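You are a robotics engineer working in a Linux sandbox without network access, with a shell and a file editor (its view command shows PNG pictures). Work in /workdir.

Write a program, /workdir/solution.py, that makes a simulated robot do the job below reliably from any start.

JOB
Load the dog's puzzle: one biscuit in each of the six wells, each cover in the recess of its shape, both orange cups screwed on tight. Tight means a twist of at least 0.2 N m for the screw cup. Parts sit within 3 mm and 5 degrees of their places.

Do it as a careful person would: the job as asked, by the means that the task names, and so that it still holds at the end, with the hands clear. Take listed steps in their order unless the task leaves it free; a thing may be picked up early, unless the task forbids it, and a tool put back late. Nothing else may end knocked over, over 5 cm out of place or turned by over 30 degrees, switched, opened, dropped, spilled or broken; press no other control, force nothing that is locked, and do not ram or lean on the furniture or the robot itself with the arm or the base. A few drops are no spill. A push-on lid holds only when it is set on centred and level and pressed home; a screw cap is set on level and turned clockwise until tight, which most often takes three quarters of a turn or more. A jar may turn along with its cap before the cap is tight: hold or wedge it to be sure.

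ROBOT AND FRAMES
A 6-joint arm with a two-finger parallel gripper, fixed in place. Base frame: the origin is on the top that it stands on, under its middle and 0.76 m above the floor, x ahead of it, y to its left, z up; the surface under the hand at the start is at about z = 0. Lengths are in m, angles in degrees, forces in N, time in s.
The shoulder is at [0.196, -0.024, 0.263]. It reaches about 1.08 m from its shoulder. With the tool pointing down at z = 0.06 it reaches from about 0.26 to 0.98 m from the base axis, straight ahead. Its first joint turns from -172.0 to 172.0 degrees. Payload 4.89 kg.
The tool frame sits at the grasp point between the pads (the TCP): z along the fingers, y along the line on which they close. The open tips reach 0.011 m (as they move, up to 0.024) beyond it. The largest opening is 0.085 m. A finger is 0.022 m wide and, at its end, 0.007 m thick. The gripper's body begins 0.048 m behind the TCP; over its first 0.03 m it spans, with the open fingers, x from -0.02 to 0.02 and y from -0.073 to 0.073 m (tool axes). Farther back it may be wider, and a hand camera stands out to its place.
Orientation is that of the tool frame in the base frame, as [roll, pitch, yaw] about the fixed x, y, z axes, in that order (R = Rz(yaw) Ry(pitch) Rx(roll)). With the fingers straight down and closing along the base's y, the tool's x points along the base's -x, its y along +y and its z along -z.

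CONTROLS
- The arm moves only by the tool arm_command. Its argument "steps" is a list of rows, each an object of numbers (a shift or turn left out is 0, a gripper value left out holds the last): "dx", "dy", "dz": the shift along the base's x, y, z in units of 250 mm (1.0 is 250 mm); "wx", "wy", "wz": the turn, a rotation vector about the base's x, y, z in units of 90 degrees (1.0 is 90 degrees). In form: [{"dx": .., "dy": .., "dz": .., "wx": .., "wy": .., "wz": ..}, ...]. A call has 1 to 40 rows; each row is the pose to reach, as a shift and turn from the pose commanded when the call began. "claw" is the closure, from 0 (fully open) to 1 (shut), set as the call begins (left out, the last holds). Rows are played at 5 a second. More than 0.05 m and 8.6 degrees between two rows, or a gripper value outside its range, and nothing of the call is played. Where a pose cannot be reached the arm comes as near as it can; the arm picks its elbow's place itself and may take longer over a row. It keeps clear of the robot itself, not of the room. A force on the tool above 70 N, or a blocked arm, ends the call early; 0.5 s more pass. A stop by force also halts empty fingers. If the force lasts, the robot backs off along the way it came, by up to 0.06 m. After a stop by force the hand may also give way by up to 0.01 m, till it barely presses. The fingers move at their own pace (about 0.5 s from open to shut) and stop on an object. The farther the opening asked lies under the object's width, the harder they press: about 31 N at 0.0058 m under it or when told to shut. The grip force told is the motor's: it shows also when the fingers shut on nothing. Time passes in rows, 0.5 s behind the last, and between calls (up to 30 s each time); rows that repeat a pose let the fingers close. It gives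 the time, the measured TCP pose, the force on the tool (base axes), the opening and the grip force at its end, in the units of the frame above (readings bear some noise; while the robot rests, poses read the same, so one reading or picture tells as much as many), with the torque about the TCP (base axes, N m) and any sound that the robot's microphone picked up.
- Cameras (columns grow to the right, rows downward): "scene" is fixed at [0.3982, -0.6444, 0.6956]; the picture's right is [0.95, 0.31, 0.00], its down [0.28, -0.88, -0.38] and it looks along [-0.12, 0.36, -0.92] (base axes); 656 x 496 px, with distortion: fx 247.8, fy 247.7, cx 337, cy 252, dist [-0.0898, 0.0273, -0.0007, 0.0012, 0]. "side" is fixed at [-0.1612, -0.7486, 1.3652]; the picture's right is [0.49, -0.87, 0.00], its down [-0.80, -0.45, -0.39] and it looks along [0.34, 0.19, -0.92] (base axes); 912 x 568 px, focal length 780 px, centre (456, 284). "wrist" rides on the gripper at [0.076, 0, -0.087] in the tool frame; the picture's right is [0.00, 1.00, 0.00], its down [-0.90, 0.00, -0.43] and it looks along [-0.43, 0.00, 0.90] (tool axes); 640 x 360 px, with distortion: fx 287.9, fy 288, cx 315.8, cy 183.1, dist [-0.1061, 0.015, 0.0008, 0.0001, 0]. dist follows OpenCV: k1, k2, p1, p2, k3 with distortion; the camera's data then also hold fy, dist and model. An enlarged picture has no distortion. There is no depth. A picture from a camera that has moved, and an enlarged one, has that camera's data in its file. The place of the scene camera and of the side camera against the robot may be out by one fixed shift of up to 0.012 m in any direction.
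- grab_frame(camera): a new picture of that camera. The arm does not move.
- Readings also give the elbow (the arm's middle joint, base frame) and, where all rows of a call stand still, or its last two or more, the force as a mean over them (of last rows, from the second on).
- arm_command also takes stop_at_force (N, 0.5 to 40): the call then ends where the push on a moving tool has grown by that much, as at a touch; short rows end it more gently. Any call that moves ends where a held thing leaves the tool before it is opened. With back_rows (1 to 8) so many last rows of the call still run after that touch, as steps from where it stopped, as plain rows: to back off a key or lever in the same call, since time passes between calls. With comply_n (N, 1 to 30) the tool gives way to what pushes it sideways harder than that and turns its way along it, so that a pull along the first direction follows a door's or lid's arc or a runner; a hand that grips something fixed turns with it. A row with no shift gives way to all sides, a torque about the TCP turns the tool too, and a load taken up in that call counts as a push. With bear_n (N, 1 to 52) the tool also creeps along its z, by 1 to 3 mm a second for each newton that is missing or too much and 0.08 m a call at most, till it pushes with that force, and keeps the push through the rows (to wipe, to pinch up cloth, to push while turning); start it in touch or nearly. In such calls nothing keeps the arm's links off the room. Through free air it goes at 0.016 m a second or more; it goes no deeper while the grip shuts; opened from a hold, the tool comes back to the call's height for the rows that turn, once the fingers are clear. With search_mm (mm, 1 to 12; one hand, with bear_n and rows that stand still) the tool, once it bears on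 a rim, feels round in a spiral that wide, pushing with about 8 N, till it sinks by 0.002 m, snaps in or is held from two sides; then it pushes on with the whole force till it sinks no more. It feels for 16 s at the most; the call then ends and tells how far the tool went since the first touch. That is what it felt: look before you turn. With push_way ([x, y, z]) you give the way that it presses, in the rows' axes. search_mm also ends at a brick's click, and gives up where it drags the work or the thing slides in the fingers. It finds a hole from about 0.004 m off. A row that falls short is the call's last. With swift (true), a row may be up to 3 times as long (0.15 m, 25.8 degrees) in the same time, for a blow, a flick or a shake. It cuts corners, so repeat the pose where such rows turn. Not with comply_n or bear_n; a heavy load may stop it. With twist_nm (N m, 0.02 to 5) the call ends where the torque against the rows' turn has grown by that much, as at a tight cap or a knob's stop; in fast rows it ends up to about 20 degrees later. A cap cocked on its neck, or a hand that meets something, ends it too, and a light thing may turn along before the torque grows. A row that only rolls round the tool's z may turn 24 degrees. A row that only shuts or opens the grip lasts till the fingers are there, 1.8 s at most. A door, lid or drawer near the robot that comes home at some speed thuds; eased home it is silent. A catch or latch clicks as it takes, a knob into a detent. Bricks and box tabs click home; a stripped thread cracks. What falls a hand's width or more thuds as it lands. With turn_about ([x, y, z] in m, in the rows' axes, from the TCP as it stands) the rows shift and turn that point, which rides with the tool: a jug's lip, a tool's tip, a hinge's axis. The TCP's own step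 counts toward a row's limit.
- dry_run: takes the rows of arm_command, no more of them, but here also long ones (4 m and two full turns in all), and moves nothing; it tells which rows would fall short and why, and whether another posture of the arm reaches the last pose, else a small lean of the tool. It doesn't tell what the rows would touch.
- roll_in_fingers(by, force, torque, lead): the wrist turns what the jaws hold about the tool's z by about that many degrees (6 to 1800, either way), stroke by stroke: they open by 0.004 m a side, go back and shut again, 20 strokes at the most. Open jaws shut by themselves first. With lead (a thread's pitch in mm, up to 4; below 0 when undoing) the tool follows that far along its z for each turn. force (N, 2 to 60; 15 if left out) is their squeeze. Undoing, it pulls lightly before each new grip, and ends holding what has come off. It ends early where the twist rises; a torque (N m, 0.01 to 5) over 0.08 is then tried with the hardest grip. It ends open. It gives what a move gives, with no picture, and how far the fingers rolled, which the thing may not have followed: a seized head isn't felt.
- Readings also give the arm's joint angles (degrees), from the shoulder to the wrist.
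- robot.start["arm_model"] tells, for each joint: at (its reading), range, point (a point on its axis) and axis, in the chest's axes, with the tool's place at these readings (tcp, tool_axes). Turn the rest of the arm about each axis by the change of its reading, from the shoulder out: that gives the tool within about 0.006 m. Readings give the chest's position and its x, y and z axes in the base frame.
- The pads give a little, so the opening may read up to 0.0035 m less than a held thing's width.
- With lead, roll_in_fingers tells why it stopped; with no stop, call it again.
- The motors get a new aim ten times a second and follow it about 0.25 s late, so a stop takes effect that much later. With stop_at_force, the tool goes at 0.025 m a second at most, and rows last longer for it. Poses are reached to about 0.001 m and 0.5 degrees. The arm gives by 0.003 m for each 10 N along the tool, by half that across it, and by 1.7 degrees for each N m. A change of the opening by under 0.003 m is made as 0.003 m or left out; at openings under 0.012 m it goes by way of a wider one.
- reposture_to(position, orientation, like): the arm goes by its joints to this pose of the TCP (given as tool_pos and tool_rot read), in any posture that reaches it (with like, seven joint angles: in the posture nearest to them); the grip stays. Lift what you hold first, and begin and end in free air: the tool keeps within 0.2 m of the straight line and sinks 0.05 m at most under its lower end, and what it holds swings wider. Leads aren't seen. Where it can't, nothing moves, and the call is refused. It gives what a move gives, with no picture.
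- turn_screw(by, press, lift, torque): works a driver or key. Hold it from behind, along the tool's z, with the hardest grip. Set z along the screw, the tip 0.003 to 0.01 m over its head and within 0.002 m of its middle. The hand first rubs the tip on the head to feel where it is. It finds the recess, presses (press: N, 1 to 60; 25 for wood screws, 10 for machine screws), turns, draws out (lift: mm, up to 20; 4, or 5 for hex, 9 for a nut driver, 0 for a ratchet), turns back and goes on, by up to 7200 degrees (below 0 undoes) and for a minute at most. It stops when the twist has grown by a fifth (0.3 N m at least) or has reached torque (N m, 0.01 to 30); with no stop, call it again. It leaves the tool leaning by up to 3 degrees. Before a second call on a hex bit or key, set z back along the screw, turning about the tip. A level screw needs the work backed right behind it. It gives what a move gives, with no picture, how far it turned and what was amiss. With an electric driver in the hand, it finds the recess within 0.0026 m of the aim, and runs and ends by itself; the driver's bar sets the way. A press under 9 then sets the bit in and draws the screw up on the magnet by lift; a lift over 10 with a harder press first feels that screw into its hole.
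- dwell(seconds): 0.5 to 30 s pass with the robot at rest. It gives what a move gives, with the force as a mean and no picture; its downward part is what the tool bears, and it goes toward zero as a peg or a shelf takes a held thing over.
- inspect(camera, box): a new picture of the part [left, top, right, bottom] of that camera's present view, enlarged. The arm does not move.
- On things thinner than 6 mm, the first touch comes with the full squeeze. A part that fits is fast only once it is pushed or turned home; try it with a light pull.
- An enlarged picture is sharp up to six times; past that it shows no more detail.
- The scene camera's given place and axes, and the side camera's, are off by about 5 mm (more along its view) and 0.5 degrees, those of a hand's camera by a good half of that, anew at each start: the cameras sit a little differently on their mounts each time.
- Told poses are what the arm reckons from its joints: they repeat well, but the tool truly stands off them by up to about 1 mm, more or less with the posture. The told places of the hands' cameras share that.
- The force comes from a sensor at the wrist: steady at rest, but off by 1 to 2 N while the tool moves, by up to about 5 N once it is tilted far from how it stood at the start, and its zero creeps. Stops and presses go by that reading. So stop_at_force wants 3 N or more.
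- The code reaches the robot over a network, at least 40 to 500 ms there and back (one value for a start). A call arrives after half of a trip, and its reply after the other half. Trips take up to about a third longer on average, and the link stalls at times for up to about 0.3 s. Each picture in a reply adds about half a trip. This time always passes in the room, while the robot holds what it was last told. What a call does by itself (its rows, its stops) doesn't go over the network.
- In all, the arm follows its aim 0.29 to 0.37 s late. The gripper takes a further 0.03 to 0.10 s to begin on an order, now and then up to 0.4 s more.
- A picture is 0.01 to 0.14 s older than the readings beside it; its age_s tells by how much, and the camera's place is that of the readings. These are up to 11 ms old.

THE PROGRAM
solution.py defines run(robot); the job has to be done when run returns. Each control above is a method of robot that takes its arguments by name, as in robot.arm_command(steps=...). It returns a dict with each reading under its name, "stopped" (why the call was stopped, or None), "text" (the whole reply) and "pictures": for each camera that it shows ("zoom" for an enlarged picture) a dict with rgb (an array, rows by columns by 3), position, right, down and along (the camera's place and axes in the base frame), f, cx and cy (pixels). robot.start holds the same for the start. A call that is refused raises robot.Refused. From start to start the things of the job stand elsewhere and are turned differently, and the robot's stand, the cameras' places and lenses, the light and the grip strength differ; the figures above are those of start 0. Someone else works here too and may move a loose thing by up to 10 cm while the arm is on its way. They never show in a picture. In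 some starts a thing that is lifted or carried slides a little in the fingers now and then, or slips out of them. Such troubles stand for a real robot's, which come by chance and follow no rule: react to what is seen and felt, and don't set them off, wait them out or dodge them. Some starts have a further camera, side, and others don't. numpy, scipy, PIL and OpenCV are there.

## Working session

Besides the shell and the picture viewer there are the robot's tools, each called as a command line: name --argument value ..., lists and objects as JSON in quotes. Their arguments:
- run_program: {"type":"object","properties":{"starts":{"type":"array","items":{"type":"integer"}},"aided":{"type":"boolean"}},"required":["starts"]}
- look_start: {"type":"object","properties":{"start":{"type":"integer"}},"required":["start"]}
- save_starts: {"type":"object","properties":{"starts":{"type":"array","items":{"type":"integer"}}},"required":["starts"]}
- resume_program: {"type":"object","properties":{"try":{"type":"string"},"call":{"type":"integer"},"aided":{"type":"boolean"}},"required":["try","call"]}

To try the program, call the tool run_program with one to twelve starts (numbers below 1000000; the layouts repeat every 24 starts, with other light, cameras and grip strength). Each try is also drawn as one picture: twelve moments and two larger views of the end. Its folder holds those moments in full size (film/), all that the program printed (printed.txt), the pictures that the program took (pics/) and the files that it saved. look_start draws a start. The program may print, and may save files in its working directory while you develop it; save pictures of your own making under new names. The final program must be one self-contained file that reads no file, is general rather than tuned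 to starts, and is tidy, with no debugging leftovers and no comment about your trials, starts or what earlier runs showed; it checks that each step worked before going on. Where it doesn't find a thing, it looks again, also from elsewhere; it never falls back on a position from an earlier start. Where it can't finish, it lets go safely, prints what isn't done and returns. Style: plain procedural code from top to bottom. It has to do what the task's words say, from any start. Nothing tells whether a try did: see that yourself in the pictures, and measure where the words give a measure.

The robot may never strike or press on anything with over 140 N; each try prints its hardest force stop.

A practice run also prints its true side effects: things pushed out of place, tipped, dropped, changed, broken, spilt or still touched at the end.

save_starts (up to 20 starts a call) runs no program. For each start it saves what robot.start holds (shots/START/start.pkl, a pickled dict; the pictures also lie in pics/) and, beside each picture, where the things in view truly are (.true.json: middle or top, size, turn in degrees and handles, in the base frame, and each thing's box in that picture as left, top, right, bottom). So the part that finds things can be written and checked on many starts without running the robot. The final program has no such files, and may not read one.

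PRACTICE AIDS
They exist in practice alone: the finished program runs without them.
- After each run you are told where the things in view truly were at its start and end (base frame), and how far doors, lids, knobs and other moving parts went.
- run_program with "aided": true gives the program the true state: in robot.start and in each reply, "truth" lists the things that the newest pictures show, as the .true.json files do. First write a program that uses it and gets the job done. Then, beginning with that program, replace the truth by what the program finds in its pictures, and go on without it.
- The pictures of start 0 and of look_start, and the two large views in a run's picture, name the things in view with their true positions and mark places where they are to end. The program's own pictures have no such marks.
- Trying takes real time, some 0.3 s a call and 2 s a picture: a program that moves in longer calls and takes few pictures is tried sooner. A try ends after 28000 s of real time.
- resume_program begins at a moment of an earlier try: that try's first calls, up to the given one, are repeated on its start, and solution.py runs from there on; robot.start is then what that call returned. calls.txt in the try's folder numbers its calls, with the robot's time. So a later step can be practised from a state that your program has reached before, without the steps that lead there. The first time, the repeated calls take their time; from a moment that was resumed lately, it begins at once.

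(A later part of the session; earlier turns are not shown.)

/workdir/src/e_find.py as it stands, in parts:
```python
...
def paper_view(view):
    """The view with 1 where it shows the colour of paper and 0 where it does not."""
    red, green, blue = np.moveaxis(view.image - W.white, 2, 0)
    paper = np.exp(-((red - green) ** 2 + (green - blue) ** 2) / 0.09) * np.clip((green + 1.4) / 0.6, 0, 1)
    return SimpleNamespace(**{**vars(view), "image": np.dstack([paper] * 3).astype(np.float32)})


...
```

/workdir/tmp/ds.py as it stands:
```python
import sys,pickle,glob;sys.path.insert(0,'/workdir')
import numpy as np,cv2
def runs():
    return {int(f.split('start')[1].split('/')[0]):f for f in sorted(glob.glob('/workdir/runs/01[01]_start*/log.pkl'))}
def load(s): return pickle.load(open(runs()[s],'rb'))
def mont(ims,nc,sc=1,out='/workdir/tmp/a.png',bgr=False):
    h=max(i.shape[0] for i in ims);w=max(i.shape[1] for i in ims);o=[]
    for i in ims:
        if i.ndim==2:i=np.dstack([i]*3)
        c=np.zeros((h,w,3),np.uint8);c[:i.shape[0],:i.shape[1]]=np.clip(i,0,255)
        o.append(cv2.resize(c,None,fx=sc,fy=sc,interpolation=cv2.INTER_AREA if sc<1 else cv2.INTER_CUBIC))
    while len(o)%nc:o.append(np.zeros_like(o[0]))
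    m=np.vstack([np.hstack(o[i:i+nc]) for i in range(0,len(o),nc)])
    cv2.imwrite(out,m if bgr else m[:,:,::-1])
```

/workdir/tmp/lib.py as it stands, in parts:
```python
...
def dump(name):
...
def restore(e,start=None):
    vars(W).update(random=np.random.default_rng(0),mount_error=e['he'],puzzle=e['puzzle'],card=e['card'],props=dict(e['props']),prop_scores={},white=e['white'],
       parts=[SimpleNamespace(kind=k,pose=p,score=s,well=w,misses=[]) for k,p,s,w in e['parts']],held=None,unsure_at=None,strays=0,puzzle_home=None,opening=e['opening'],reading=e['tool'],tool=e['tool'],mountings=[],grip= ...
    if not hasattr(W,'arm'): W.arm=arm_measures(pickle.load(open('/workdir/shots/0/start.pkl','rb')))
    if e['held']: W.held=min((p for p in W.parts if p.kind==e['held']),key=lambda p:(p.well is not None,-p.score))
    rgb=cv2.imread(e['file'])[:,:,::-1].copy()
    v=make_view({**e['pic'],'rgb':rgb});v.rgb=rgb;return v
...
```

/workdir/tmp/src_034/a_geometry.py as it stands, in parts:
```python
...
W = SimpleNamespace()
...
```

run_program --starts '[170,171,173,178,188,189,191,192,196]' --aided true

```text
start 170: the program ran to its end; ended at 1046 s after 460 calls; force stops 0; side effects: none; picture: runs/036_start170/film.png
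truly, at the start (base frame, m): dog puzzle middle [0.58, -0.35, 0.024], turned 180.0 degrees; bone biscuit middle [0.8, -0.238, 0.011], turned 12.0 degrees; bone biscuit middle [0.751, -0.341, 0.012], turned 105.0 degrees; bone biscuit middle [0.874, -0.253, 0.016], turned 92.0 degrees; bone biscuit middle [0.934, -0.295, 0.016], turned 4.0 degrees; bone biscuit middle [1.05, -0.241, 0.006], turned 157.0 degrees; bone biscuit middle [0.896, -0.363, 0.016], turned 169.0 degrees; square cover middle [0.175, -0.298, 0.026], turned 180.0 degrees; pentagon cover middle [0.365, -0.437, 0.026], turned 95.0 degrees; round cover middle [0.333, -0.206, 0.016], turned 98.0 degrees; hexagon cover middle [0.175, -0.402, 0.026], turned 180.0 degrees; screw cup middle [0.375, -0.298, 0.022], turned 180.0 degrees; screw cup middle [0.216, -0.474, 0.018], turned -2.0 degrees; cover board middle [0.275, -0.35, 0.005], turned 180.0 degrees; leaflet middle [0.687, -0.594, 0.133], turned -179.0 degrees
truly, at the end (base frame, m): dog puzzle middle [0.579, -0.349, 0.024], turned -180.0 degrees; bone biscuit middle [0.581, -0.305, 0.015], turned 5.0 degrees; bone biscuit middle [0.668, -0.394, 0.015], turned 122.0 degrees; bone biscuit middle [0.58, -0.394, 0.015], turned 61.0 degrees; bone biscuit middle [0.491, -0.305, 0.015], turned -27.0 degrees; bone biscuit middle [0.666, -0.305, 0.015], turned 127.0 degrees; bone biscuit middle [0.491, -0.395, 0.015], turned 153.0 degrees; square cover middle [0.668, -0.394, 0.045], turned 180.0 degrees; pentagon cover middle [0.488, -0.395, 0.045], turned 108.0 degrees; round cover middle [0.667, -0.304, 0.045], turned 132.0 degrees; hexagon cover middle [0.492, -0.304, 0.045], turned -120.0 degrees; screw cup middle [0.579, -0.304, 0.048],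 turned 34.0 degrees; screw cup middle [0.579, -0.394, 0.048], turned -147.0 degrees; leaflet middle [0.687, -0.594, 0.133], turned -179.0 degrees; cover board middle [0.275, -0.35, 0.005], turned 180.0 degrees; biscuit board middle [0.885, -0.35, 0.005], turned -180.0 degrees
At the square well: the fingers missed the square.
The puzzle is loaded.

start 171: the program ran to its end; ended at 743 s after 409 calls; force stops 0; side effects: none; picture: runs/036_start171/film.png
truly, at the start (base frame, m): dog puzzle middle [0.369, 0.073, 0.024], turned 141.0 degrees; bone biscuit middle [0.118, 0.168, 0.006], turned -57.0 degrees; bone biscuit middle [0.09, 0.41, 0.012], turned -43.0 degrees; bone biscuit middle [0.175, 0.376, 0.016], turned -35.0 degrees; bone biscuit middle [0.052, 0.311, 0.016], turned -6.0 degrees; bone biscuit middle [0.137, 0.323, 0.016], turned 160.0 degrees; bone biscuit middle [0.002, 0.35, 0.006], turned -88.0 degrees; square cover middle [0.476, -0.185, 0.016], turned 130.0 degrees; pentagon cover middle [0.633, 0.001, 0.026], turned -39.0 degrees; round cover middle [0.587, -0.129, 0.026], turned -146.0 degrees; hexagon cover middle [0.726, -0.158, 0.026], turned -45.0 degrees; screw cup middle [0.511, -0.09, 0.022], turned -45.0 degrees; screw cup middle [0.655, -0.087, 0.022], turned -45.0 degrees; leaflet middle [0.586, 0.299, 0.133], turned -43.0 degrees; drinking glass middle [0.578, 0.539, 0.055], turned 46.0 degrees; drinking glass middle [0.649, 0.469, 0.055], turned 49.0 degrees
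truly, at the end (base frame, m): dog puzzle middle [0.369, 0.076, 0.024], turned 141.0 degrees; bone biscuit middle [0.275, 0.1, 0.015], turned -34.0 degrees; bone biscuit middle [0.33, 0.168, 0.015], turned -99.0 degrees; bone biscuit middle [0.397, 0.11, 0.015], turned -68.0 degrees; bone biscuit middle [0.412, -0.014, 0.015], turned -94.0 degrees; bone biscuit middle [0.342, 0.041, 0.015], turned 114.0 degrees; bone biscuit middle [0.468, 0.056, 0.015], turned 159.0 degrees; square cover middle [0.409, -0.014, 0.045], turned 141.0 degrees; pentagon cover middle [0.273, 0.1, 0.045], turned -3.0 degrees; round cover middle [0.466, 0.056, 0.045], turned -121.0 degrees; hexagon cover middle [0.33, 0.166, 0.045], turned 21.0 degrees; screw cup middle [0.341, 0.041, 0.048], turned 159.0 degrees; screw cup middle [0.398, 0.111, 0.048], turned 45.0 degrees; leaflet middle [0.586, 0.299, 0.133], turned -43.0 degrees; biscuit board middle [0.187, 0.308, 0.005], turned -45.0 degrees; cover board middle [0.619, -0.124, 0.005], turned -45.0 degrees
The puzzle is loaded.

start 173: the program ran to its end; ended at 1063 s after 548 calls; force stops 0; side effects: candle tipped; pepper mill tipped; candle on the floor; candle was pushed out of place; candle was pushed out of place; glass was pushed out of place; picture: runs/036_start173/film.png
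truly, at the start (base frame, m): dog puzzle middle [0.256, -0.508, 0.024], turned 155.0 degrees; bone biscuit middle [0.247, -0.084, 0.016], turned 38.0 degrees; bone biscuit middle [0.224, -0.151, 0.012], turned -47.0 degrees; bone biscuit middle [0.413, -0.085, 0.016], turned 14.0 degrees; bone biscuit middle [0.223, -0.228, 0.012], turned -170.0 degrees; bone biscuit middle [0.381, -0.163, 0.016], turned 131.0 degrees; bone biscuit middle [0.325, -0.264, 0.016], turned 59.0 degrees; square cover middle [0.202, -0.807, 0.016], turned -42.0 degrees; pentagon cover middle [0.405, -0.725, 0.026], turned -90.0 degrees; round cover middle [0.298, -0.825, 0.026], turned -90.0 degrees; hexagon cover middle [0.402, -0.925, 0.026], turned -90.0 degrees; screw cup middle [0.314, -0.744, 0.022], turned 8.0 degrees; screw cup middle [0.402, -0.825, 0.022], turned -90.0 degrees
truly, at the end (base frame, m): dog puzzle middle [0.256, -0.507, 0.024], turned 155.0 degrees; bone biscuit middle [0.158, -0.51, 0.015], turned 7.0 degrees; bone biscuit middle [0.275, -0.466, 0.015], turned -35.0 degrees; bone biscuit middle [0.355, -0.504, 0.015], turned -21.0 degrees; bone biscuit middle [0.236, -0.548, 0.015], turned -173.0 degrees; bone biscuit middle [0.316, -0.585, 0.015], turned 98.0 degrees; bone biscuit middle [0.195, -0.428, 0.015], turned 38.0 degrees; square cover middle [0.316, -0.585, 0.045], turned -25.0 degrees; pentagon cover middle [0.159, -0.513, 0.045], turned -133.0 degrees; round cover middle [0.354, -0.504, 0.045], turned -67.0 degrees; hexagon cover middle [0.195, -0.429, 0.045], turned -145.0 degrees; screw cup middle [0.275, -0.466, 0.048], turned -168.0 degrees; screw cup middle [0.421, -0.781, 0.022], turned -146.0 degrees; pillar candle middle [0.9, -0.374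, 0.054], turned -102.0 degrees; leaflet middle [0.69, -0.336, 0.133], turned -52.0 degrees; dinner plate middle [0.65, -0.88, 0.013], turned 0.0 degrees
At the square well: the biscuit is no longer where it was.
At the far neck well: the cup slipped out of the fingers.
At the far neck well: no loose cup was found.
Not done: the cup of the far neck well.

start 178: the program ran to its end; ended at 810 s after 426 calls; force stops 0; side effects: none; picture: runs/036_start178/film.png
truly, at the start (base frame, m): dog puzzle middle [0.47, -0.3, 0.024], turned 0.0 degrees; bone biscuit middle [0.085, -0.439, 0.011], turned -178.0 degrees; bone biscuit middle [0.137, -0.271, 0.016], turned 123.0 degrees; bone biscuit middle [0.17, -0.352, 0.016], turned -48.0 degrees; bone biscuit middle [-0.004, -0.389, 0.006], turned 77.0 degrees; bone biscuit middle [0.0, -0.319, 0.006], turned -106.0 degrees; bone biscuit middle [0.253, -0.329, 0.016], turned 48.0 degrees; square cover middle [0.875, -0.352, 0.026], turned 0.0 degrees; pentagon cover middle [0.675, -0.244, 0.026], turned 0.0 degrees; round cover middle [0.675, -0.327, 0.026], turned 22.0 degrees; hexagon cover middle [0.875, -0.248, 0.026], turned 0.0 degrees; screw cup middle [0.691, -0.432, 0.017], turned 48.0 degrees; screw cup middle [0.775, -0.248, 0.022], turned 0.0 degrees; pepper mill middle [0.476, 0.133, 0.09], turned 102.0 degrees; leaflet middle [0.409, -0.048, 0.133], turned -2.0 degrees; drinking glass middle [0.362, 0.138, 0.055], turned 97.0 degrees
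truly, at the end (base frame, m): dog puzzle middle [0.469, -0.298, 0.024], turned 0.0 degrees; bone biscuit middle [0.38, -0.343, 0.015], turned -146.0 degrees; bone biscuit middle [0.558, -0.343, 0.015], turned 177.0 degrees; bone biscuit middle [0.557, -0.254, 0.015], turned 5.0 degrees; bone biscuit middle [0.469, -0.344, 0.015], turned 115.0 degrees; bone biscuit middle [0.38, -0.254, 0.015], turned -44.0 degrees; bone biscuit middle [0.469, -0.254, 0.015], turned 93.0 degrees; square cover middle [0.381, -0.253, 0.045], turned 0.0 degrees; pentagon cover middle [0.557, -0.25, 0.045], turned 0.0 degrees; round cover middle [0.38, -0.343, 0.045], turned -8.0 degrees; hexagon cover middle [0.557, -0.343, 0.045], turned -1.0 degrees; screw cup middle [0.469, -0.253, 0.048], turned -115.0 degrees; screw cup middle [0.469, -0.343, 0.048], turned 158.0 degrees; leaflet middle [0.41, -0.05, 0.133], turned -3.0 degrees
The puzzle is loaded.

start 188: the program ran to its end; ended at 734 s after 393 calls; force stops 0; side effects: none; picture: runs/036_start188/film.png
truly, at the start (base frame, m): dog puzzle middle [0.52, -0.35, 0.024], turned 0.0 degrees; bone biscuit middle [0.098, -0.335, 0.016], turned -26.0 degrees; bone biscuit middle [0.089, -0.498, 0.006], turned -49.0 degrees; bone biscuit middle [0.282, -0.345, 0.016], turned 7.0 degrees; bone biscuit middle [0.113, -0.278, 0.016], turned -99.0 degrees; bone biscuit middle [0.075, -0.412, 0.006], turned -92.0 degrees; bone biscuit middle [0.352, -0.497, 0.006], turned -101.0 degrees; square cover middle [0.925, -0.402, 0.026], turned 0.0 degrees; pentagon cover middle [0.708, -0.25, 0.026], turned -98.0 degrees; round cover middle [0.811, -0.448, 0.026], turned -172.0 degrees; hexagon cover middle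 [0.925, -0.298, 0.026], turned 0.0 degrees; screw cup middle [0.717, -0.384, 0.022], turned 60.0 degrees; screw cup middle [0.72, -0.492, 0.012], turned 110.0 degrees; leaflet middle [0.522, -0.083, 0.133], turned 0.0 degrees; biscuit board middle [0.215, -0.35, 0.005], turned 0.0 degrees; drinking glass middle [0.333, 0.078, 0.055], turned 73.0 degrees
truly, at the end (base frame, m): dog puzzle middle [0.519, -0.35, 0.024], turned 0.0 degrees; bone biscuit middle [0.518, -0.395, 0.015], turned 35.0 degrees; bone biscuit middle [0.607, -0.304, 0.015], turned 2.0 degrees; bone biscuit middle [0.519, -0.305, 0.015], turned 30.0 degrees; bone biscuit middle [0.431, -0.395, 0.015], turned -57.0 degrees; bone biscuit middle [0.607, -0.396, 0.015], turned -26.0 degrees; bone biscuit middle [0.431, -0.305, 0.015], turned -84.0 degrees; square cover middle [0.431, -0.305, 0.045], turned 0.0 degrees; pentagon cover middle [0.611, -0.304, 0.045], turned -72.0 degrees; round cover middle [0.431, -0.394, 0.045], turned 166.0 degrees; hexagon cover middle [0.607, -0.395, 0.045], turned 0.0 degrees; screw cup middle [0.519, -0.305, 0.048], turned -113.0 degrees; screw cup middle [0.519, -0.395, 0.048], turned -86.0 degrees; leaflet middle [0.522, -0.083, 0.133], turned 0.0 degrees; biscuit board middle [0.215, -0.35, 0.005], turned 0.0 degrees; cover board middle [0.825, -0.35, 0.005], turned 0.0 degrees
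At the far neck well: the biscuit is no longer where it was.
The puzzle is loaded.

start 189: the program ran to its end; ended at 923 s after 409 calls; force stops 0; side effects: none; picture: runs/036_start189/film.png
truly, at the start (base frame, m): dog puzzle middle [0.519, -0.306, 0.024], turned 1.0 degrees; bone biscuit middle [0.324, -0.355, 0.016], turned 56.0 degrees; bone biscuit middle [0.087, -0.436, 0.006], turned -117.0 degrees; bone biscuit middle [0.225, -0.242, 0.016], turned -25.0 degrees; bone biscuit middle [0.156, -0.254, 0.016], turned -121.0 degrees; bone biscuit middle [0.308, -0.285, 0.016], turned 55.0 degrees; bone biscuit middle [0.333, -0.431, 0.006], turned -154.0 degrees; square cover middle [0.925, -0.352, 0.026], turned 0.0 degrees; pentagon cover middle [0.734, -0.443, 0.016], turned 14.0 degrees; round cover middle [0.825, -0.352, 0.026], turned 0.0 degrees; hexagon cover middle [0.822, -0.169, 0.021], turned -178.0 degrees; screw cup middle [0.725, -0.352, 0.022], turned 0.0 degrees; screw cup middle [0.725, -0.271, 0.022], turned 18.0 degrees; pillar candle middle [0.61, 0.125, 0.067], turned 2.0 degrees; pepper mill middle [0.522, 0.149, 0.09], turned 103.0 degrees; pillar candle middle [0.7, 0.1, 0.047], turned 9.0 degrees
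truly, at the end (base frame, m): dog puzzle middle [0.516, -0.304, 0.024], turned -2.0 degrees; bone biscuit middle [0.518, -0.259, 0.015], turned 89.0 degrees; bone biscuit middle [0.428, -0.347, 0.015], turned -58.0 degrees; bone biscuit middle [0.603, -0.352, 0.015], turned 3.0 degrees; bone biscuit middle [0.607, -0.262, 0.015], turned -58.0 degrees; bone biscuit middle [0.43, -0.257, 0.015], turned 62.0 degrees; bone biscuit middle [0.515, -0.35, 0.015], turned -118.0 degrees; square cover middle [0.43, -0.256, 0.045], turned -92.0 degrees; pentagon cover middle [0.606, -0.258, 0.045], turned -2.0 degrees; round cover middle [0.426, -0.346, 0.045], turned -34.0 degrees; hexagon cover middle [0.603, -0.351, 0.045], turned 178.0 degrees; screw cup middle [0.518, -0.259, 0.048], turned 179.0 degrees; screw cup middle [0.515, -0.349, 0.048], turned -177.0 degrees; leaflet middle [0.416, -0.032, 0.133], turned -2.0 degrees
The puzzle is loaded.

start 191: the program ran to its end; ended at 1000 s after 418 calls; force stops 0; side effects: none; picture: runs/036_start191/film.png
truly, at the start (base frame, m): dog puzzle middle [0.504, -0.461, 0.024], turned -176.0 degrees; bone biscuit middle [0.174, -0.287, 0.016], turned 151.0 degrees; bone biscuit middle [0.191, -0.458, 0.013], turned 155.0 degrees; bone biscuit middle [0.076, -0.412, 0.011], turned -110.0 degrees; bone biscuit middle [0.095, -0.279, 0.016], turned 71.0 degrees; bone biscuit middle [0.294, -0.335, 0.016], turned 31.0 degrees; bone biscuit middle [0.232, -0.308, 0.016], turned 62.0 degrees; square cover middle [0.925, -0.402, 0.026], turned 0.0 degrees; pentagon cover middle [0.728, -0.348, 0.026], turned 56.0 degrees; round cover middle [0.825, -0.402, 0.026], turned 0.0 degrees; hexagon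 cover middle [0.925, -0.298, 0.026], turned 0.0 degrees; screw cup middle [0.721, -0.476, 0.017], turned -151.0 degrees; screw cup middle [0.763, -0.25, 0.022], turned 172.0 degrees; leaflet middle [0.448, -0.085, 0.133], turned -6.0 degrees; biscuit board middle [0.215, -0.35, 0.005], turned 0.0 degrees; pepper mill middle [0.521, 0.08, 0.09], turned 96.0 degrees
truly, at the end (base frame, m): dog puzzle middle [0.503, -0.458, 0.024], turned -176.0 degrees; bone biscuit middle [0.593, -0.498, 0.015], turned -170.0 degrees; bone biscuit middle [0.412, -0.419, 0.015], turned -175.0 degrees; bone biscuit middle [0.417, -0.509, 0.015], turned -56.0 degrees; bone biscuit middle [0.587, -0.407, 0.015], turned 127.0 degrees; bone biscuit middle [0.5, -0.413, 0.015], turned 68.0 degrees; bone biscuit middle [0.504, -0.503, 0.015], turned 94.0 degrees; square cover middle [0.593, -0.497, 0.045], turned 4.0 degrees; pentagon cover middle [0.416, -0.507, 0.045], turned 40.0 degrees; round cover middle [0.587, -0.408, 0.045], turned -5.0 degrees; hexagon cover middle [0.412, -0.42, 0.045], turned 4.0 degrees; screw cup middle [0.506, -0.503, 0.048], turned 11.0 degrees; screw cup middle [0.499, -0.413, 0.048], turned -16.0 degrees; leaflet middle [0.449, -0.084, 0.133], turned -6.0 degrees
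The puzzle is loaded.

start 192: the program ran to its end; ended at 859 s after 454 calls; force stops 0; side effects: none; picture: runs/036_start192/film.png
truly, at the start (base frame, m): dog puzzle middle [0.329, -0.508, 0.024], turned -85.0 degrees; bone biscuit middle [0.331, -0.182, 0.016], turned 133.0 degrees; bone biscuit middle [0.204, -0.285, 0.006], turned -162.0 degrees; bone biscuit middle [0.41, -0.092, 0.016], turned -1.0 degrees; bone biscuit middle [0.229, -0.089, 0.011], turned -92.0 degrees; bone biscuit middle [0.232, -0.166, 0.015], turned 57.0 degrees; bone biscuit middle [0.285, -0.239, 0.016], turned 74.0 degrees; square cover middle [0.298, -0.925, 0.026], turned -90.0 degrees; pentagon cover middle [0.323, -0.714, 0.026], turned -8.0 degrees; round cover middle [0.319, -0.802, 0.026], turned -172.0 degrees; hexagon cover middle [0.402, -0.925, 0.026], turned -90.0 degrees; screw cup middle [0.208, -0.767, 0.012], turned -128.0 degrees; screw cup middle [0.402, -0.825, 0.022], turned -90.0 degrees; leaflet middle [0.597, -0.479, 0.133], turned -88.0 degrees; biscuit board middle [0.335, -0.196, 0.005], turned -91.0 degrees
truly, at the end (base frame, m): dog puzzle middle [0.328, -0.507, 0.024], turned -85.0 degrees; bone biscuit middle [0.378, -0.591, 0.015], turned 126.0 degrees; bone biscuit middle [0.365, -0.414, 0.015], turned -131.0 degrees; bone biscuit middle [0.372, -0.504, 0.015], turned -24.0 degrees; bone biscuit middle [0.276, -0.422, 0.015], turned 158.0 degrees; bone biscuit middle [0.282, -0.511, 0.015], turned 80.0 degrees; bone biscuit middle [0.29, -0.598, 0.015], turned 67.0 degrees; square cover middle [0.366, -0.416, 0.045], turned -85.0 degrees; pentagon cover middle [0.381, -0.588, 0.045], turned -14.0 degrees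; round cover middle [0.276, -0.424, 0.045], turned 177.0 degrees; hexagon cover middle [0.29, -0.599, 0.045], turned -145.0 degrees; screw cup middle [0.283, -0.511, 0.048], turned 73.0 degrees; screw cup middle [0.373, -0.503, 0.048], turned 95.0 degrees; leaflet middle [0.597, -0.479, 0.133], turned -88.0 degrees; biscuit board middle [0.335, -0.196, 0.005], turned -91.0 degrees; cover board middle [0.35, -0.825, 0.005], turned -90.0 degrees
At the near neck well: the cup slipped out of the fingers.
The puzzle is loaded.

start 196: the program ran to its end; ended at 872 s after 432 calls; force stops 0; side effects: none; picture: runs/036_start196/film.png
truly, at the start (base frame, m): dog puzzle middle [0.51, -0.354, 0.024], turned -179.0 degrees; bone biscuit middle [0.042, -0.255, 0.006], turned 115.0 degrees; bone biscuit middle [0.312, -0.361, 0.016], turned -52.0 degrees; bone biscuit middle [0.252, -0.233, 0.016], turned -169.0 degrees; bone biscuit middle [0.316, -0.3, 0.016], turned 103.0 degrees; bone biscuit middle [0.162, -0.361, 0.015], turned -66.0 degrees; bone biscuit middle [0.107, -0.348, 0.016], turned -133.0 degrees; square cover middle [0.925, -0.302, 0.026], turned 0.0 degrees; pentagon cover middle [0.766, -0.397, 0.016], turned -174.0 degrees; round cover middle [0.825, -0.302, 0.026], turned 0.0 degrees; hexagon cover middle [0.925, -0.198, 0.026], turned 0.0 degrees; screw cup middle [0.705, -0.289, 0.022], turned 23.0 degrees; screw cup middle [0.766, -0.174, 0.022], turned -149.0 degrees; pillar candle middle [0.609, 0.18, 0.067], turned 2.0 degrees; pepper mill middle [0.524, 0.183, 0.09], turned 100.0 degrees; pillar candle middle [0.696, 0.177, 0.047], turned -1.0 degrees
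truly, at the end (base frame, m): dog puzzle middle [0.509, -0.353, 0.024], turned 180.0 degrees; bone biscuit middle [0.598, -0.307, 0.015], turned -162.0 degrees; bone biscuit middle [0.509, -0.308, 0.015], turned -28.0 degrees; bone biscuit middle [0.508, -0.398, 0.015], turned -147.0 degrees; bone biscuit middle [0.42, -0.397, 0.015], turned 123.0 degrees; bone biscuit middle [0.421, -0.308, 0.015], turned -25.0 degrees; bone biscuit middle [0.596, -0.398, 0.015], turned -87.0 degrees; square cover middle [0.597, -0.398, 0.045], turned -1.0 degrees; pentagon cover middle [0.421, -0.401, 0.045], turned 179.0 degrees; round cover middle [0.598, -0.308, 0.045], turned -14.0 degrees; hexagon cover middle [0.422, -0.307, 0.045], turned -60.0 degrees; screw cup middle [0.509, -0.398, 0.048], turned -172.0 degrees; screw cup middle [0.51, -0.308, 0.048], turned 6.0 degrees; leaflet middle [0.464, -0.006, 0.133], turned -7.0 degrees
At the hexagon well: the hexagon slipped out of the fingers.
The puzzle is loaded.
```

```bash
cd /workdir; grep -n -E 'FAILED|!!|PRESS|END|screw_cup|drag|card' runs/036_start173/log.txt | cut -c1-260; n=$(grep -n 'screw_cup far' runs/036_start173/log.txt | head -1 | cut -d: -f1); tail -n +$n runs/036_start173/log.txt | cut -c1-200 | grep -v -- '-> survey'
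```

```text
6:  search card (v3,v5,v7,v9) (<135.6 -174.6 0.0 y-21.2 t0.0>,0.2588)
11:  search card (v12,v14,v16,v18) (<116.2 -198.8 0.0 y-22.9 t0.0>,0.1542)
16:  search card (v21,v23,v25,v27) (<527.0 -318.2 0.0 y-92.5 t0.0>,0.3937)
21:  search card (v30,v32,v34,v36) (<630.5 -451.8 0.0 y-56.5 t0.0>,0.2292)
26:  search card (v39,v41,v43,v45) (<661.5 -537.5 0.0 y-102.0 t0.0>,0.2063)
62:     !! #72 arm_command tool_pos: [0.7779, -0.7554, 0.0861] mean force: [-13.96, -10.07, 33.81] moment: [2.9, -0.77, 1.03] opening: 0.0851 grasp_force: 1.1 heard: thud
73:     !! #78 arm_command tool_pos: [0.8688, -0.598, 0.065] mean force: [-1.53, -3.67, -0.15] moment: [0.09, 0.0, 0.21] opening: 0.0848 grasp_force: 0.0 heard: thud
125:   FAILED take the biscuit is no longer where it was
630: [760s #414] screw_cup near neck
673:  !! #441 roll_in_fingers tool_pos: [0.2755, -0.4669, 0.0613] mean force: [1.12, 0.36, 0.22] moment: [-0.03, 0.13, -0.01] opening: 0.0729 grasp_force: 0.1 fingers rolled: 463.0 strokes: 5 stopped: the twist at the wrist rose to the torque asked for
689: [862s #455] screw_cup far neck
719:   !! #472 arm_command tool_pos: [0.3113, -0.6964, 0.0941] moment: [0.12, 0.22, 0.0] opening: 0.0521 grasp_force: 0.0 stopped in row 8: the held thing left the tool; the commanded pose is now the measured one
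720:   FAILED line_up the cup slipped out of the fingers
721: [888s #472] screw_cup far neck
841:   FAILED take no loose cup was found
842: END robot 1063.1 real 1775 cpu 154 calls 548 pics 157
 [862s #455] screw_cup far neck
  [862s #455] take cup
   [862s #455] survey [ 408.8 -831.1    0.2] 0.2
    look_at True [-82.9   0.9   0.1   4.1  14.4  73.8]
    note_parts cup(402,-823 0.78) pen(888,-440 0.47) bis(-184,-167 0.32)
    search cup (v459) (<400.7 -826.4 5.3 y0.1 t6.6>,0.6661)
    refine cup (<399.4 -826.2 6.9 y-0.3 t10.3>,0.8571)
    search cup (v459) (<401.9 -824.3 0.0 y-1.4 t0.0>,0.4189)
    refine cup (<402.4 -824.5 0.0 y-0.7 t0.0>,0.7738)
    refine cup (<399.4 -826.1 6.9 y-0.3 t10.3>,0.8571)
   measure_part True
   look_at True [-86.4   0.8   0.1 -25.   23.1  46.5]
    search cup (v459,v462) (<403.2 -824.4 10.0 y-0.3 t0.9>,0.7317)
    refine cup (<403.3 -824.7 9.8 y-0.1 t0.4>,0.8425)
    search cup (v459,v462) (<402.0 -824.2 0.0 y-1.1 t0.0>,0.263)
    refine cup (<402.4 -824.5 0.0 y-0.6 t0.0>,0.4828)
    refine cup (<403.3 -824.6 9.8 y-0.0 t0.4>,0.7973)
   measure_part True
   approach (cup,<403.1 -824.6 36.1 y59.9 t0.4>) [-76.1   0.9   0.   -0.2   0.3  43.9]
    search cup (v459,v462,v465) (<403.3 -824.7 9.8 y-0.1 t0.4>,0.7838)
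    refine cup (<403.5 -824.6 9.7 y-0.0 t0.8>,0.89)
    search cup (v459,v462,v465) (<401.9 -824.3 0.0 y-1.1 t0.0>,0.2092)
    refine cup (<402.4 -824.5 0.0 y-0.4 t0.0>,0.3961)
    refine cup (<403.7 -824.5 9.7 y0.0 t0.8>,0.84)
   measure_part True
   approach (cup,<403.1 -824.7 36.0 y60.0 t0.8>) [-76.3   0.9   0.   -0.1   0.8  43.8]
   feel_to False goal <403.1 -824.7 36.0 y60.0 t0.8> at <403.1 -824.7 36.0 y60.0 t0.8> F [1.0, 0.2, 1.2]
   set_opening 0.0530 -> 0.0581 12.9N
  [886s #470] line_up fn
   !! #472 arm_command tool_pos: [0.3113, -0.6964, 0.0941] moment: [0.12, 0.22, 0.0] opening: 0.0521 grasp_force: 0.0 stopped in row 8: the held thing left the tool; the commanded pose is now the meas
   FAILED line_up the cup slipped out of the fingers
 [888s #472] screw_cup far neck
  [888s #472] take cup
   [888s #472] survey [ 311.6 -696.5    0. ] 0.28
    look_at True [-89.2   0.7   0.2   5.   14.2  70.4]
    note_parts cup(428,-786 0.53) pen(888,-440 0.47) bis(-184,-167 0.32)
   [891s #475] survey [ 428. -786.    0.] 0.2
    look_at True [-81.2   0.8   0.1   4.3  14.4  73.2]
    note_parts cup(421,-782 0.48) pen(888,-440 0.47) bis(-184,-167 0.32)
    search cup (v479) (<421.6 -780.5 9.7 y54.7 t2.0>,0.5555)
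    refine cup (<422.3 -780.7 10.7 y56.3 t2.0>,0.5833)
    search cup (v479) (<423.0 -778.8 0.0 y51.5 t0.0>,0.3566)
    refine cup (<422.7 -778.7 0.0 y50.7 t0.0>,0.5476)
    refine cup (<422.5 -778.7 0.0 y49.7 t0.0>,0.5357)
   measure_part False
   [895s #479] survey [ -41.2 -365.7    0. ] 0.36
    look_at True [-106.     0.4    0.2   15.2  -15.     1.5]
    note_parts pen(888,-440 0.47) bis(-184,-167 0.32)
   [903s #482] survey [ 555.7 -647.3    0. ] 0.36
    look_at True [-69.8   0.8   0.3   4.6  14.3  72.1]
    note_parts pen(888,-440 0.47) bis(-184,-167 0.32)
   [911s #485] survey [ 257.3 -506.5    0. ] 0.36
    look_at True [-94.5   0.5   0.3   6.6  13.5  63.5]
    note_parts cup(428,-791 0.56) pen(888,-440 0.47) bis(-184,-167 0.32)
   [917s #488] survey [ 427.9 -790.6    0.2] 0.2
    look_at True [-81.2   0.9   0.1   4.3  14.4  73.3]
    note_parts cup(421,-780 0.45) pen(888,-440 0.47) bis(-184,-167 0.32)
    search cup (v492) (<421.8 -780.3 9.5 y69.8 t2.7>,0.5546)
    refine cup (<422.4 -781.1 10.9 y67.3 t1.1>,0.5714)
    search cup (v492) (<423.8 -778.8 0.0 y73.5 t0.0>,0.362)
    refine cup (<423.6 -778.9 0.0 y72.8 t0.0>,0.5357)
    refine cup (<423.5 -778.7 0.0 y72.2 t0.0>,0.5476)
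   measure_part False
   [922s #492] survey [  71.3 -197.6    0. ] 0.36
    look_at True [-104.7    0.3    0.2   28.8   -8.9  -15.7]
    note_parts pen(888,-440 0.47) bis(-184,-167 0.32)
   [931s #495] survey [ 613.9 -453.6    0. ] 0.36
    look_at True [-48.6   0.8   0.3  14.8  -2.4  -9. ]
    note_parts pen(888,-440 0.47) bis(-184,-167 0.32)
   [940s #499] survey [-192.4 -404.9    0. ] 0.36
    look_at False [-48.6   0.8   0.3  14.7  -2.4  -9.1]
   [940s #499] survey [ 621.6 -788.9    0. ] 0.36
    look_at True [-71.3   0.9   0.2 -10.4  18.6 105. ]
    note_parts pen(888,-440 0.47) bis(-184,-167 0.32)
   [952s #502] survey [ 376.7 -253.2    0. ] 0.36
    look_at True [-66.    0.3   0.3 -13.4   6.8 153.5]
    note_parts pen(888,-440 0.47) bis(-184,-167 0.32)
   [958s #505] survey [-120.7 -604.6    0. ] 0.36
    look_at True [-107.6    0.7    0.2   15.1  -15.1  -29. ]
    note_parts pen(888,-440 0.47) bis(-184,-167 0.32)
   [966s #508] survey [ 421.9 -860.6    0. ] 0.36
    look_at True [-76.6   0.9   0.3 -14.8   2.4 170.9]
    note_parts cup(422,-775 0.52) pen(888,-440 0.47) bis(-184,-167 0.32)
   [974s #511] survey [-176.1 -136.1    0. ] 0.36
     dry: would fall short: row 28, 29 (row 28: the arm would meet the robot's body; short by 0.039 m and 8.0 degrees; no clear posture reac
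     dry: would fall short: row 21, 22, 23, 24, 25, 26, 27, 28, 29 (row 21: the arm would meet the robot's body; short by 0.008 m and 1.0 de
    look_at False [-76.7   0.9   0.3 -14.5   2.7 170.7]
   [974s #513] survey [ 818.7 -605.5    0. ] 0.36
    look_at True [-47.    0.9   0.3 -14.8   2.2 141.8]
    note_parts cup(422,-775 0.52) bis(-184,-167 0.32)
   [981s #516] survey [ -41.2 -365.7    0. ] 0.25
    look_at True [-94.8   0.4   0.1   6.1 -29.4 -77.7]
    note_parts cup(422,-775 0.52) bis(-184,-167 0.32)
   [993s #520] survey [ 555.7 -647.3    0. ] 0.25
    look_at True [-54.    0.8   0.1  -0.4 -15.  -91.5]
    note_parts cup(422,-775 0.52) bis(-184,-167 0.32)
   [1002s #523] survey [ 257.3 -506.5    0. ] 0.25
    look_at True [-70.9   0.5   0.1  -0.6 -15.  -92.2]
    note_parts cup(422,-775 0.52) bis(-184,-167 0.32)
   [1006s #526] survey [  71.3 -197.6    0. ] 0.25
    look_at True [-90.9   0.2   0.1  14.2 -15.9 -92.2]
    note_parts cup(422,-775 0.52) bis(-184,-167 0.32)
   [1012s #529] survey [ 613.9 -453.6    0. ] 0.25
    look_at True [-41.    0.7   0.1  -0.4 -15.  -91.7]
    note_parts cup(422,-775 0.52) bis(-184,-167 0.32)
   [1020s #532] survey [-192.4 -404.9    0. ] 0.25
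    look_at False [-41.    0.7   0.1  -0.6 -14.9 -91.4]
   [1020s #532] survey [ 621.6 -788.9    0. ] 0.25
    look_at True [ -56.1    0.9    0.1  -15.7  -14.4 -123.6]
    note_parts cup(410,-784 0.51) bis(-184,-167 0.32)
   [1030s #535] survey [ 376.7 -253.2    0. ] 0.25
    look_at True [-41.6   0.4   0.1  -0.8 -15.  -93. ]
    note_parts cup(410,-784 0.51) bis(-184,-167 0.32)
   [1037s #538] survey [-120.7 -604.6    0. ] 0.25
    look_at True [-108.4    0.7    0.1   14.9  -15.3  -59.8]
    note_parts cup(410,-784 0.51) bis(-184,-167 0.32)
   [1045s #541] survey [ 421.9 -860.6    0. ] 0.25
    look_at True [ -68.8    0.9    0.1  -15.8  -14.4 -123.6]
    note_parts cup(422,-774 0.48) bis(-184,-167 0.32)
   [1052s #544] survey [-176.1 -136.1    0. ] 0.25
    look_at False [ -68.8    0.9    0.1  -15.8  -14.5 -123.2]
   [1052s #544] survey [ 818.7 -605.5    0. ] 0.25
    look_at True [ -40.5    0.9    0.1  -15.6  -13.3 -124.1]
    note_parts cup(422,-774 0.48) bis(-184,-167 0.32)
   FAILED take no loose cup was found
 END robot 1063.1 real 1775 cpu 154 calls 548 pics 157
```

View /workdir/runs/036_start173/film.png

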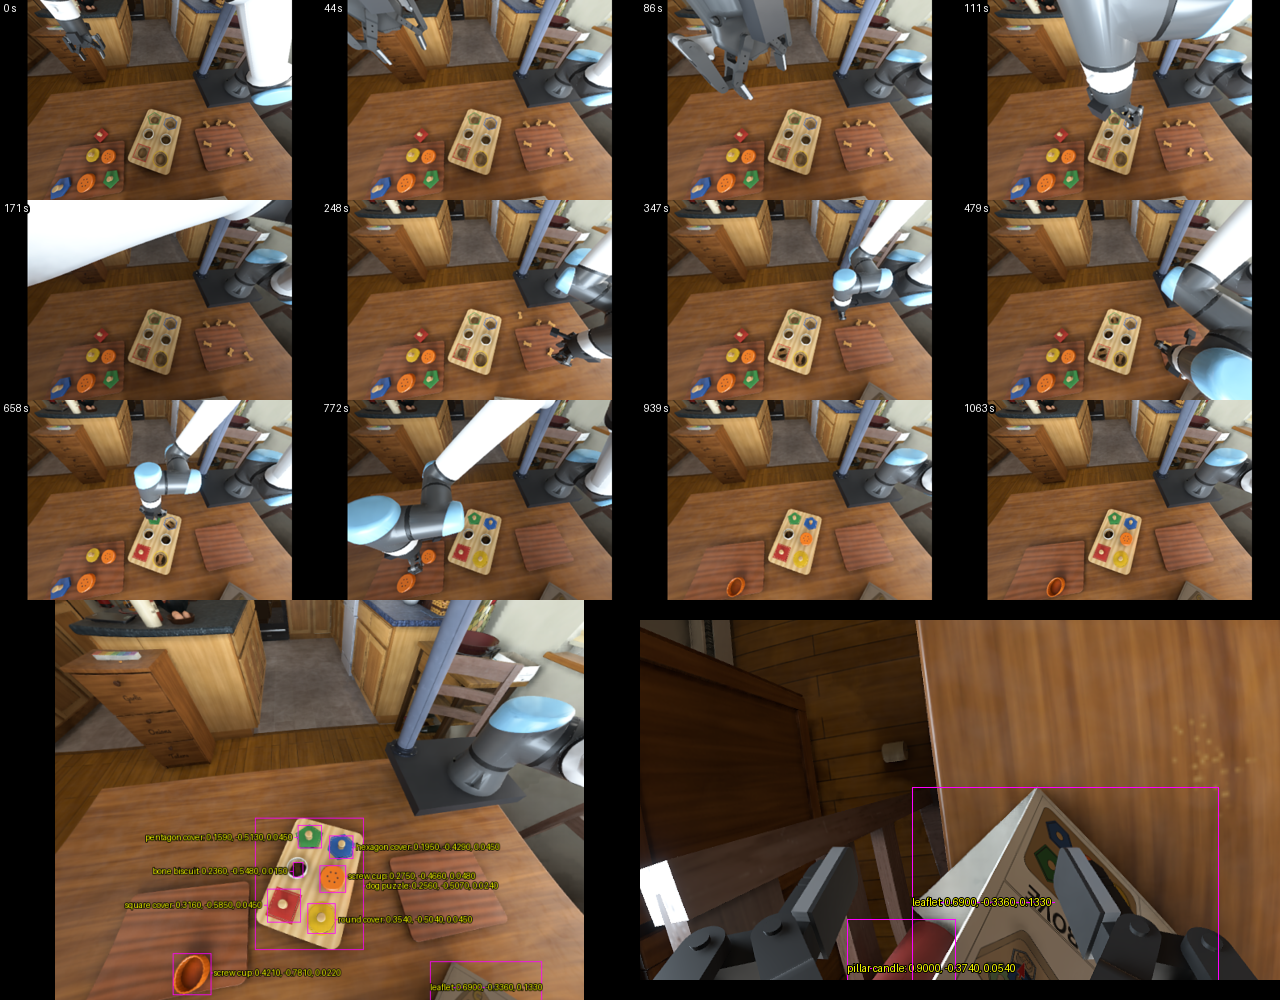

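```bash
cd /workdir/tmp; sed -n 1,80p ../runs/036_start173/log.txt | cut -c1-200;  sed -n 1,30p ../runs/034_start173/log.txt | cut -c1-200; cat > q9.py <<'E'
from lib import *
D=dump('036_start173')
W_=next(e['white'] for e in D if e['white'] is not None); print(W_)
ims=[]
for e in D[1:21]:
    v=restore(e); W.white=W_; ims.append(v.rgb)
    if e['n']>20: ims.append((paper_view(v).image*255).astype(np.uint8))
mont(ims[:16],4,0.5)
E
python q9.py
```

```text
 [0s #0] find_scene
  search puzzle sketch (v3,v5,v7,v9) (<256.9 -510.5 0.0 y154.6 t0.0>,0.6688)
  search puzzle (v3,v5,v7,v9) (<259.0 -510.5 0.0 y155.3 t0.0>,0.3643)
  search puzzle (v3,v5,v7,v9) (<257.6 -506.4 0.0 y-23.5 t0.0>,0.1501)
  refine puzzle (<255.4 -510.8 0.0 y154.7 t0.0>,0.9506)
  search card (v3,v5,v7,v9) (<135.6 -174.6 0.0 y-21.2 t0.0>,0.2588)
  search puzzle sketch (v12,v14,v16,v18) (<255.3 -508.2 0.0 y154.4 t0.0>,0.7434)
  search puzzle (v12,v14,v16,v18) (<256.1 -509.8 0.0 y154.7 t0.0>,0.6745)
  search puzzle (v12,v14,v16,v18) (<257.9 -507.0 0.0 y-24.2 t0.0>,0.233)
  refine puzzle (<256.5 -509.4 0.0 y154.6 t0.0>,0.9669)
  search card (v12,v14,v16,v18) (<116.2 -198.8 0.0 y-22.9 t0.0>,0.1542)
  search puzzle sketch (v21,v23,v25,v27) (<259.9 -506.6 0.0 y154.3 t0.0>,0.7516)
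  search puzzle (v21,v23,v25,v27) (<257.1 -508.6 0.0 y154.6 t0.0>,0.7457)
  search puzzle (v21,v23,v25,v27) (<258.4 -506.0 0.0 y-24.1 t0.0>,0.2262)
  refine puzzle (<257.1 -508.5 0.0 y154.6 t0.0>,0.973)
  search card (v21,v23,v25,v27) (<527.0 -318.2 0.0 y-92.5 t0.0>,0.3937)
  search puzzle sketch (v30,v32,v34,v36) (<259.1 -505.8 0.0 y155.1 t0.0>,0.731)
  search puzzle (v30,v32,v34,v36) (<256.9 -508.0 0.0 y154.6 t0.0>,0.7628)
  search puzzle (v30,v32,v34,v36) (<258.0 -506.0 0.0 y-24.0 t0.0>,0.2118)
  refine puzzle (<257.1 -508.0 0.0 y154.5 t0.0>,0.9764)
  search card (v30,v32,v34,v36) (<630.5 -451.8 0.0 y-56.5 t0.0>,0.2292)
  search puzzle sketch (v39,v41,v43,v45) (<259.8 -506.3 0.0 y154.4 t0.0>,0.7282)
  search puzzle (v39,v41,v43,v45) (<257.3 -507.6 0.0 y154.5 t0.0>,0.756)
  search puzzle (v39,v41,v43,v45) (<258.4 -505.6 0.0 y-24.2 t0.0>,0.2006)
  refine puzzle (<257.3 -507.8 0.0 y154.6 t0.0>,0.969)
  search card (v39,v41,v43,v45) (<661.5 -537.5 0.0 y-102.0 t0.0>,0.2063)
 [99s #45] make_room
 [99s #45] calibrate_camera
  look_at True [-83.7   0.5   0.3   0.   -0.  -45. ]
  look_at True [-80.5   0.6   0.1   0.   -0.  -41.7]
  look_at True [ -81.9    0.5    0.1    0.    -0.  -163.1]
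  look_at True [-86.6   0.5   0.1   0.   -0.   72.2]
  refine puzzle (<257.2 -507.6 0.0 y154.6 t0.0>,0.9723)
  refine puzzle (<257.2 -507.6 0.0 y154.6 t0.0>,0.9746)
 [128s #58] survey [ -41.  -366.2    0. ] 0.36
  look_at True [-106.     0.4    0.2   15.2  -15.     1.5]
  note_parts bis(-191,-166 0.31)
  -> survey True
 [133s #61] survey [ 555.3 -649.1    0. ] 0.36
  look_at True [-69.9   0.8   0.3   4.5  14.3  72.2]
   refine small board (<671.7 -561.9 0.0 y158.6 t0.0>,0.2333)
   refine plate (<647.7 -877.8 0.0 y-4.9 t0.0>,0.6842)
  note_parts pen(399,-725 0.76) bis(-191,-166 0.31)
  -> survey True
 [143s #64] load_biscuit square
  [143s #64] take biscuit fn
   [143s #64] survey [-190.7 -166.1    0.4] 0.2
    look_at False [-69.8   0.8   0.3   4.5  14.1  72.3]
    -> survey False
   [143s #64] survey [-190.7 -166.1    0.4] 0.2
    look_at False [-69.8   0.8   0.3   4.5  14.1  72.3]
    -> survey False
   [143s #64] survey [ -41.  -366.2    0. ] 0.36
    look_at True [-106.     0.4    0.2   15.2  -15.     1.5]
    note_parts bis(-184,-167 0.32) pen(399,-725 0.76)
    -> survey True
   [158s #67] survey [ 555.3 -649.1    0. ] 0.36
    look_at True [-69.9   0.8   0.3   4.5  14.3  72.2]
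    note_parts pen(400,-725 0.76) bis(857,-805 0.33) bis(543,-615 0.31) bis(-184,-167 0.32)
    -> survey True
   [167s #70] survey [ 856.6 -804.9    1.6] 0.2
     !! #72 arm_command tool_pos: [0.7779, -0.7554, 0.0861] mean force: [-13.96, -10.07, 33.81] moment: [2.9, -0.77, 1.03] opening: 0.0851 grasp_force: 1.1 heard: thud
    look_at True [-59.4   1.    0.1 -43.6  21.1 144.7]
    note_parts bis(929,-635 0.32) pen(400,-725 0.76) bis(-184,-167 0.32) bis(543,-615 0.31)
    -> survey True
    search biscuit (v76) (<851.8 -800.6 3.1 y105.9 t30.4>,0.15)
    refine biscuit (<851.5 -800.4 4.1 y105.1 t30.4>,0.3382)
    search biscuit (v76) (<852.3 -801.2 0.0 y90.4 t0.0>,0.1594)
    refine biscuit (<851.8 -801.1 0.0 y90.1 t0.0>,0.2941)
    refine biscuit (<851.6 -800.4 4.1 y104.8 t30.4>,0.3088)
   measure_part False
   [178s #76] survey [ 929.2 -634.7    1.6] 0.2
     !! #78 arm_command tool_pos: [0.8688, -0.598, 0.065] mean force: [-1.53, -3.67, -0.15] moment: [0.09, 0.0, 0.21] opening: 0.0848 grasp_force: 0.0 heard: thud
    look_at True [-51.    1.    0.1 -26.4  21.4 140.3]
    note_parts pen(888,-440 0.47) pen(400,-725 0.76) bis(-184,-167 0.32) bis(543,-615 0.31)
    -> survey True
    search biscuit (v82) (<919.4 -637.9 1.4 y58.3 t72.1>,0.1281)
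    refine biscuit (<919.5 -637.9 1.1 y60.7 t72.2>,0.3529)
    search biscuit (v82) (<924.4 -638.3 0.0 y32.8 t0.0>,0.1138)
    refine biscuit (<924.6 -638.4 0.0 y32.3 t0.0>,0.3235)
 [0s #0] find_scene
  search puzzle sketch (v3,v5,v7,v9) (<257.1 -510.2 0.0 y154.9 t0.0>,0.6793)
  search puzzle (v3,v5,v7,v9) (<259.2 -510.9 0.0 y155.3 t0.0>,0.3701)
  search puzzle (v3,v5,v7,v9) (<257.7 -506.8 0.0 y-23.1 t0.0>,0.1578)
  refine puzzle (<255.3 -510.9 0.0 y154.7 t0.0>,0.9608)
  search card (v3,v5,v7,v9) (<130.2 -179.2 0.0 y-22.6 t0.0>,0.2576)
  search puzzle sketch (v12,v14,v16,v18) (<254.7 -508.1 0.0 y154.2 t0.0>,0.7418)
  search puzzle (v12,v14,v16,v18) (<256.4 -509.9 0.0 y154.5 t0.0>,0.6744)
  search puzzle (v12,v14,v16,v18) (<258.0 -507.2 0.0 y-24.2 t0.0>,0.2329)
  refine puzzle (<256.6 -509.6 0.0 y154.5 t0.0>,0.9649)
  search card (v12,v14,v16,v18) (<518.8 -474.4 0.0 y-93.0 t0.0>,0.45)
  search puzzle sketch (v21,v23,v25,v27) (<259.0 -505.9 0.0 y154.5 t0.0>,0.7524)
  search puzzle (v21,v23,v25,v27) (<256.8 -508.5 0.0 y154.6 t0.0>,0.7408)
  search puzzle (v21,v23,v25,v27) (<258.2 -506.0 0.0 y-24.0 t0.0>,0.2263)
  refine puzzle (<256.9 -508.3 0.0 y154.6 t0.0>,0.968)
  search card (v21,v23,v25,v27) (<526.2 -318.9 0.0 y-92.3 t0.0>,0.3973)
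  search puzzle sketch (v30,v32,v34,v36) (<259.1 -506.9 0.0 y155.0 t0.0>,0.7326)
  search puzzle (v30,v32,v34,v36) (<257.0 -508.6 0.0 y154.9 t0.0>,0.7554)
  search puzzle (v30,v32,v34,v36) (<258.1 -506.0 0.0 y-24.1 t0.0>,0.2086)
  refine puzzle (<257.1 -508.2 0.0 y154.5 t0.0>,0.9685)
  search card (v30,v32,v34,v36) (<629.6 -452.0 0.0 y-56.8 t0.0>,0.2254)
  search puzzle sketch (v39,v41,v43,v45) (<258.8 -504.9 0.0 y154.5 t0.0>,0.7327)
  search puzzle (v39,v41,v43,v45) (<257.0 -507.6 0.0 y154.8 t0.0>,0.7579)
  search puzzle (v39,v41,v43,v45) (<258.3 -505.5 0.0 y-24.1 t0.0>,0.1999)
  refine puzzle (<257.2 -507.7 0.0 y154.6 t0.0>,0.9706)
  search card (v39,v41,v43,v45) (<624.4 -453.5 0.0 y-58.6 t0.0>,0.261)
  refine card (<620.3 -453.4 0.0 y-59.0 t0.0>,0.2778)
 [98s #45] make_room
 [98s #45] calibrate_camera
  look_at True [-83.7   0.5   0.3   0.   -0.  -45. ]
[5.21 5.13 5.08]
```

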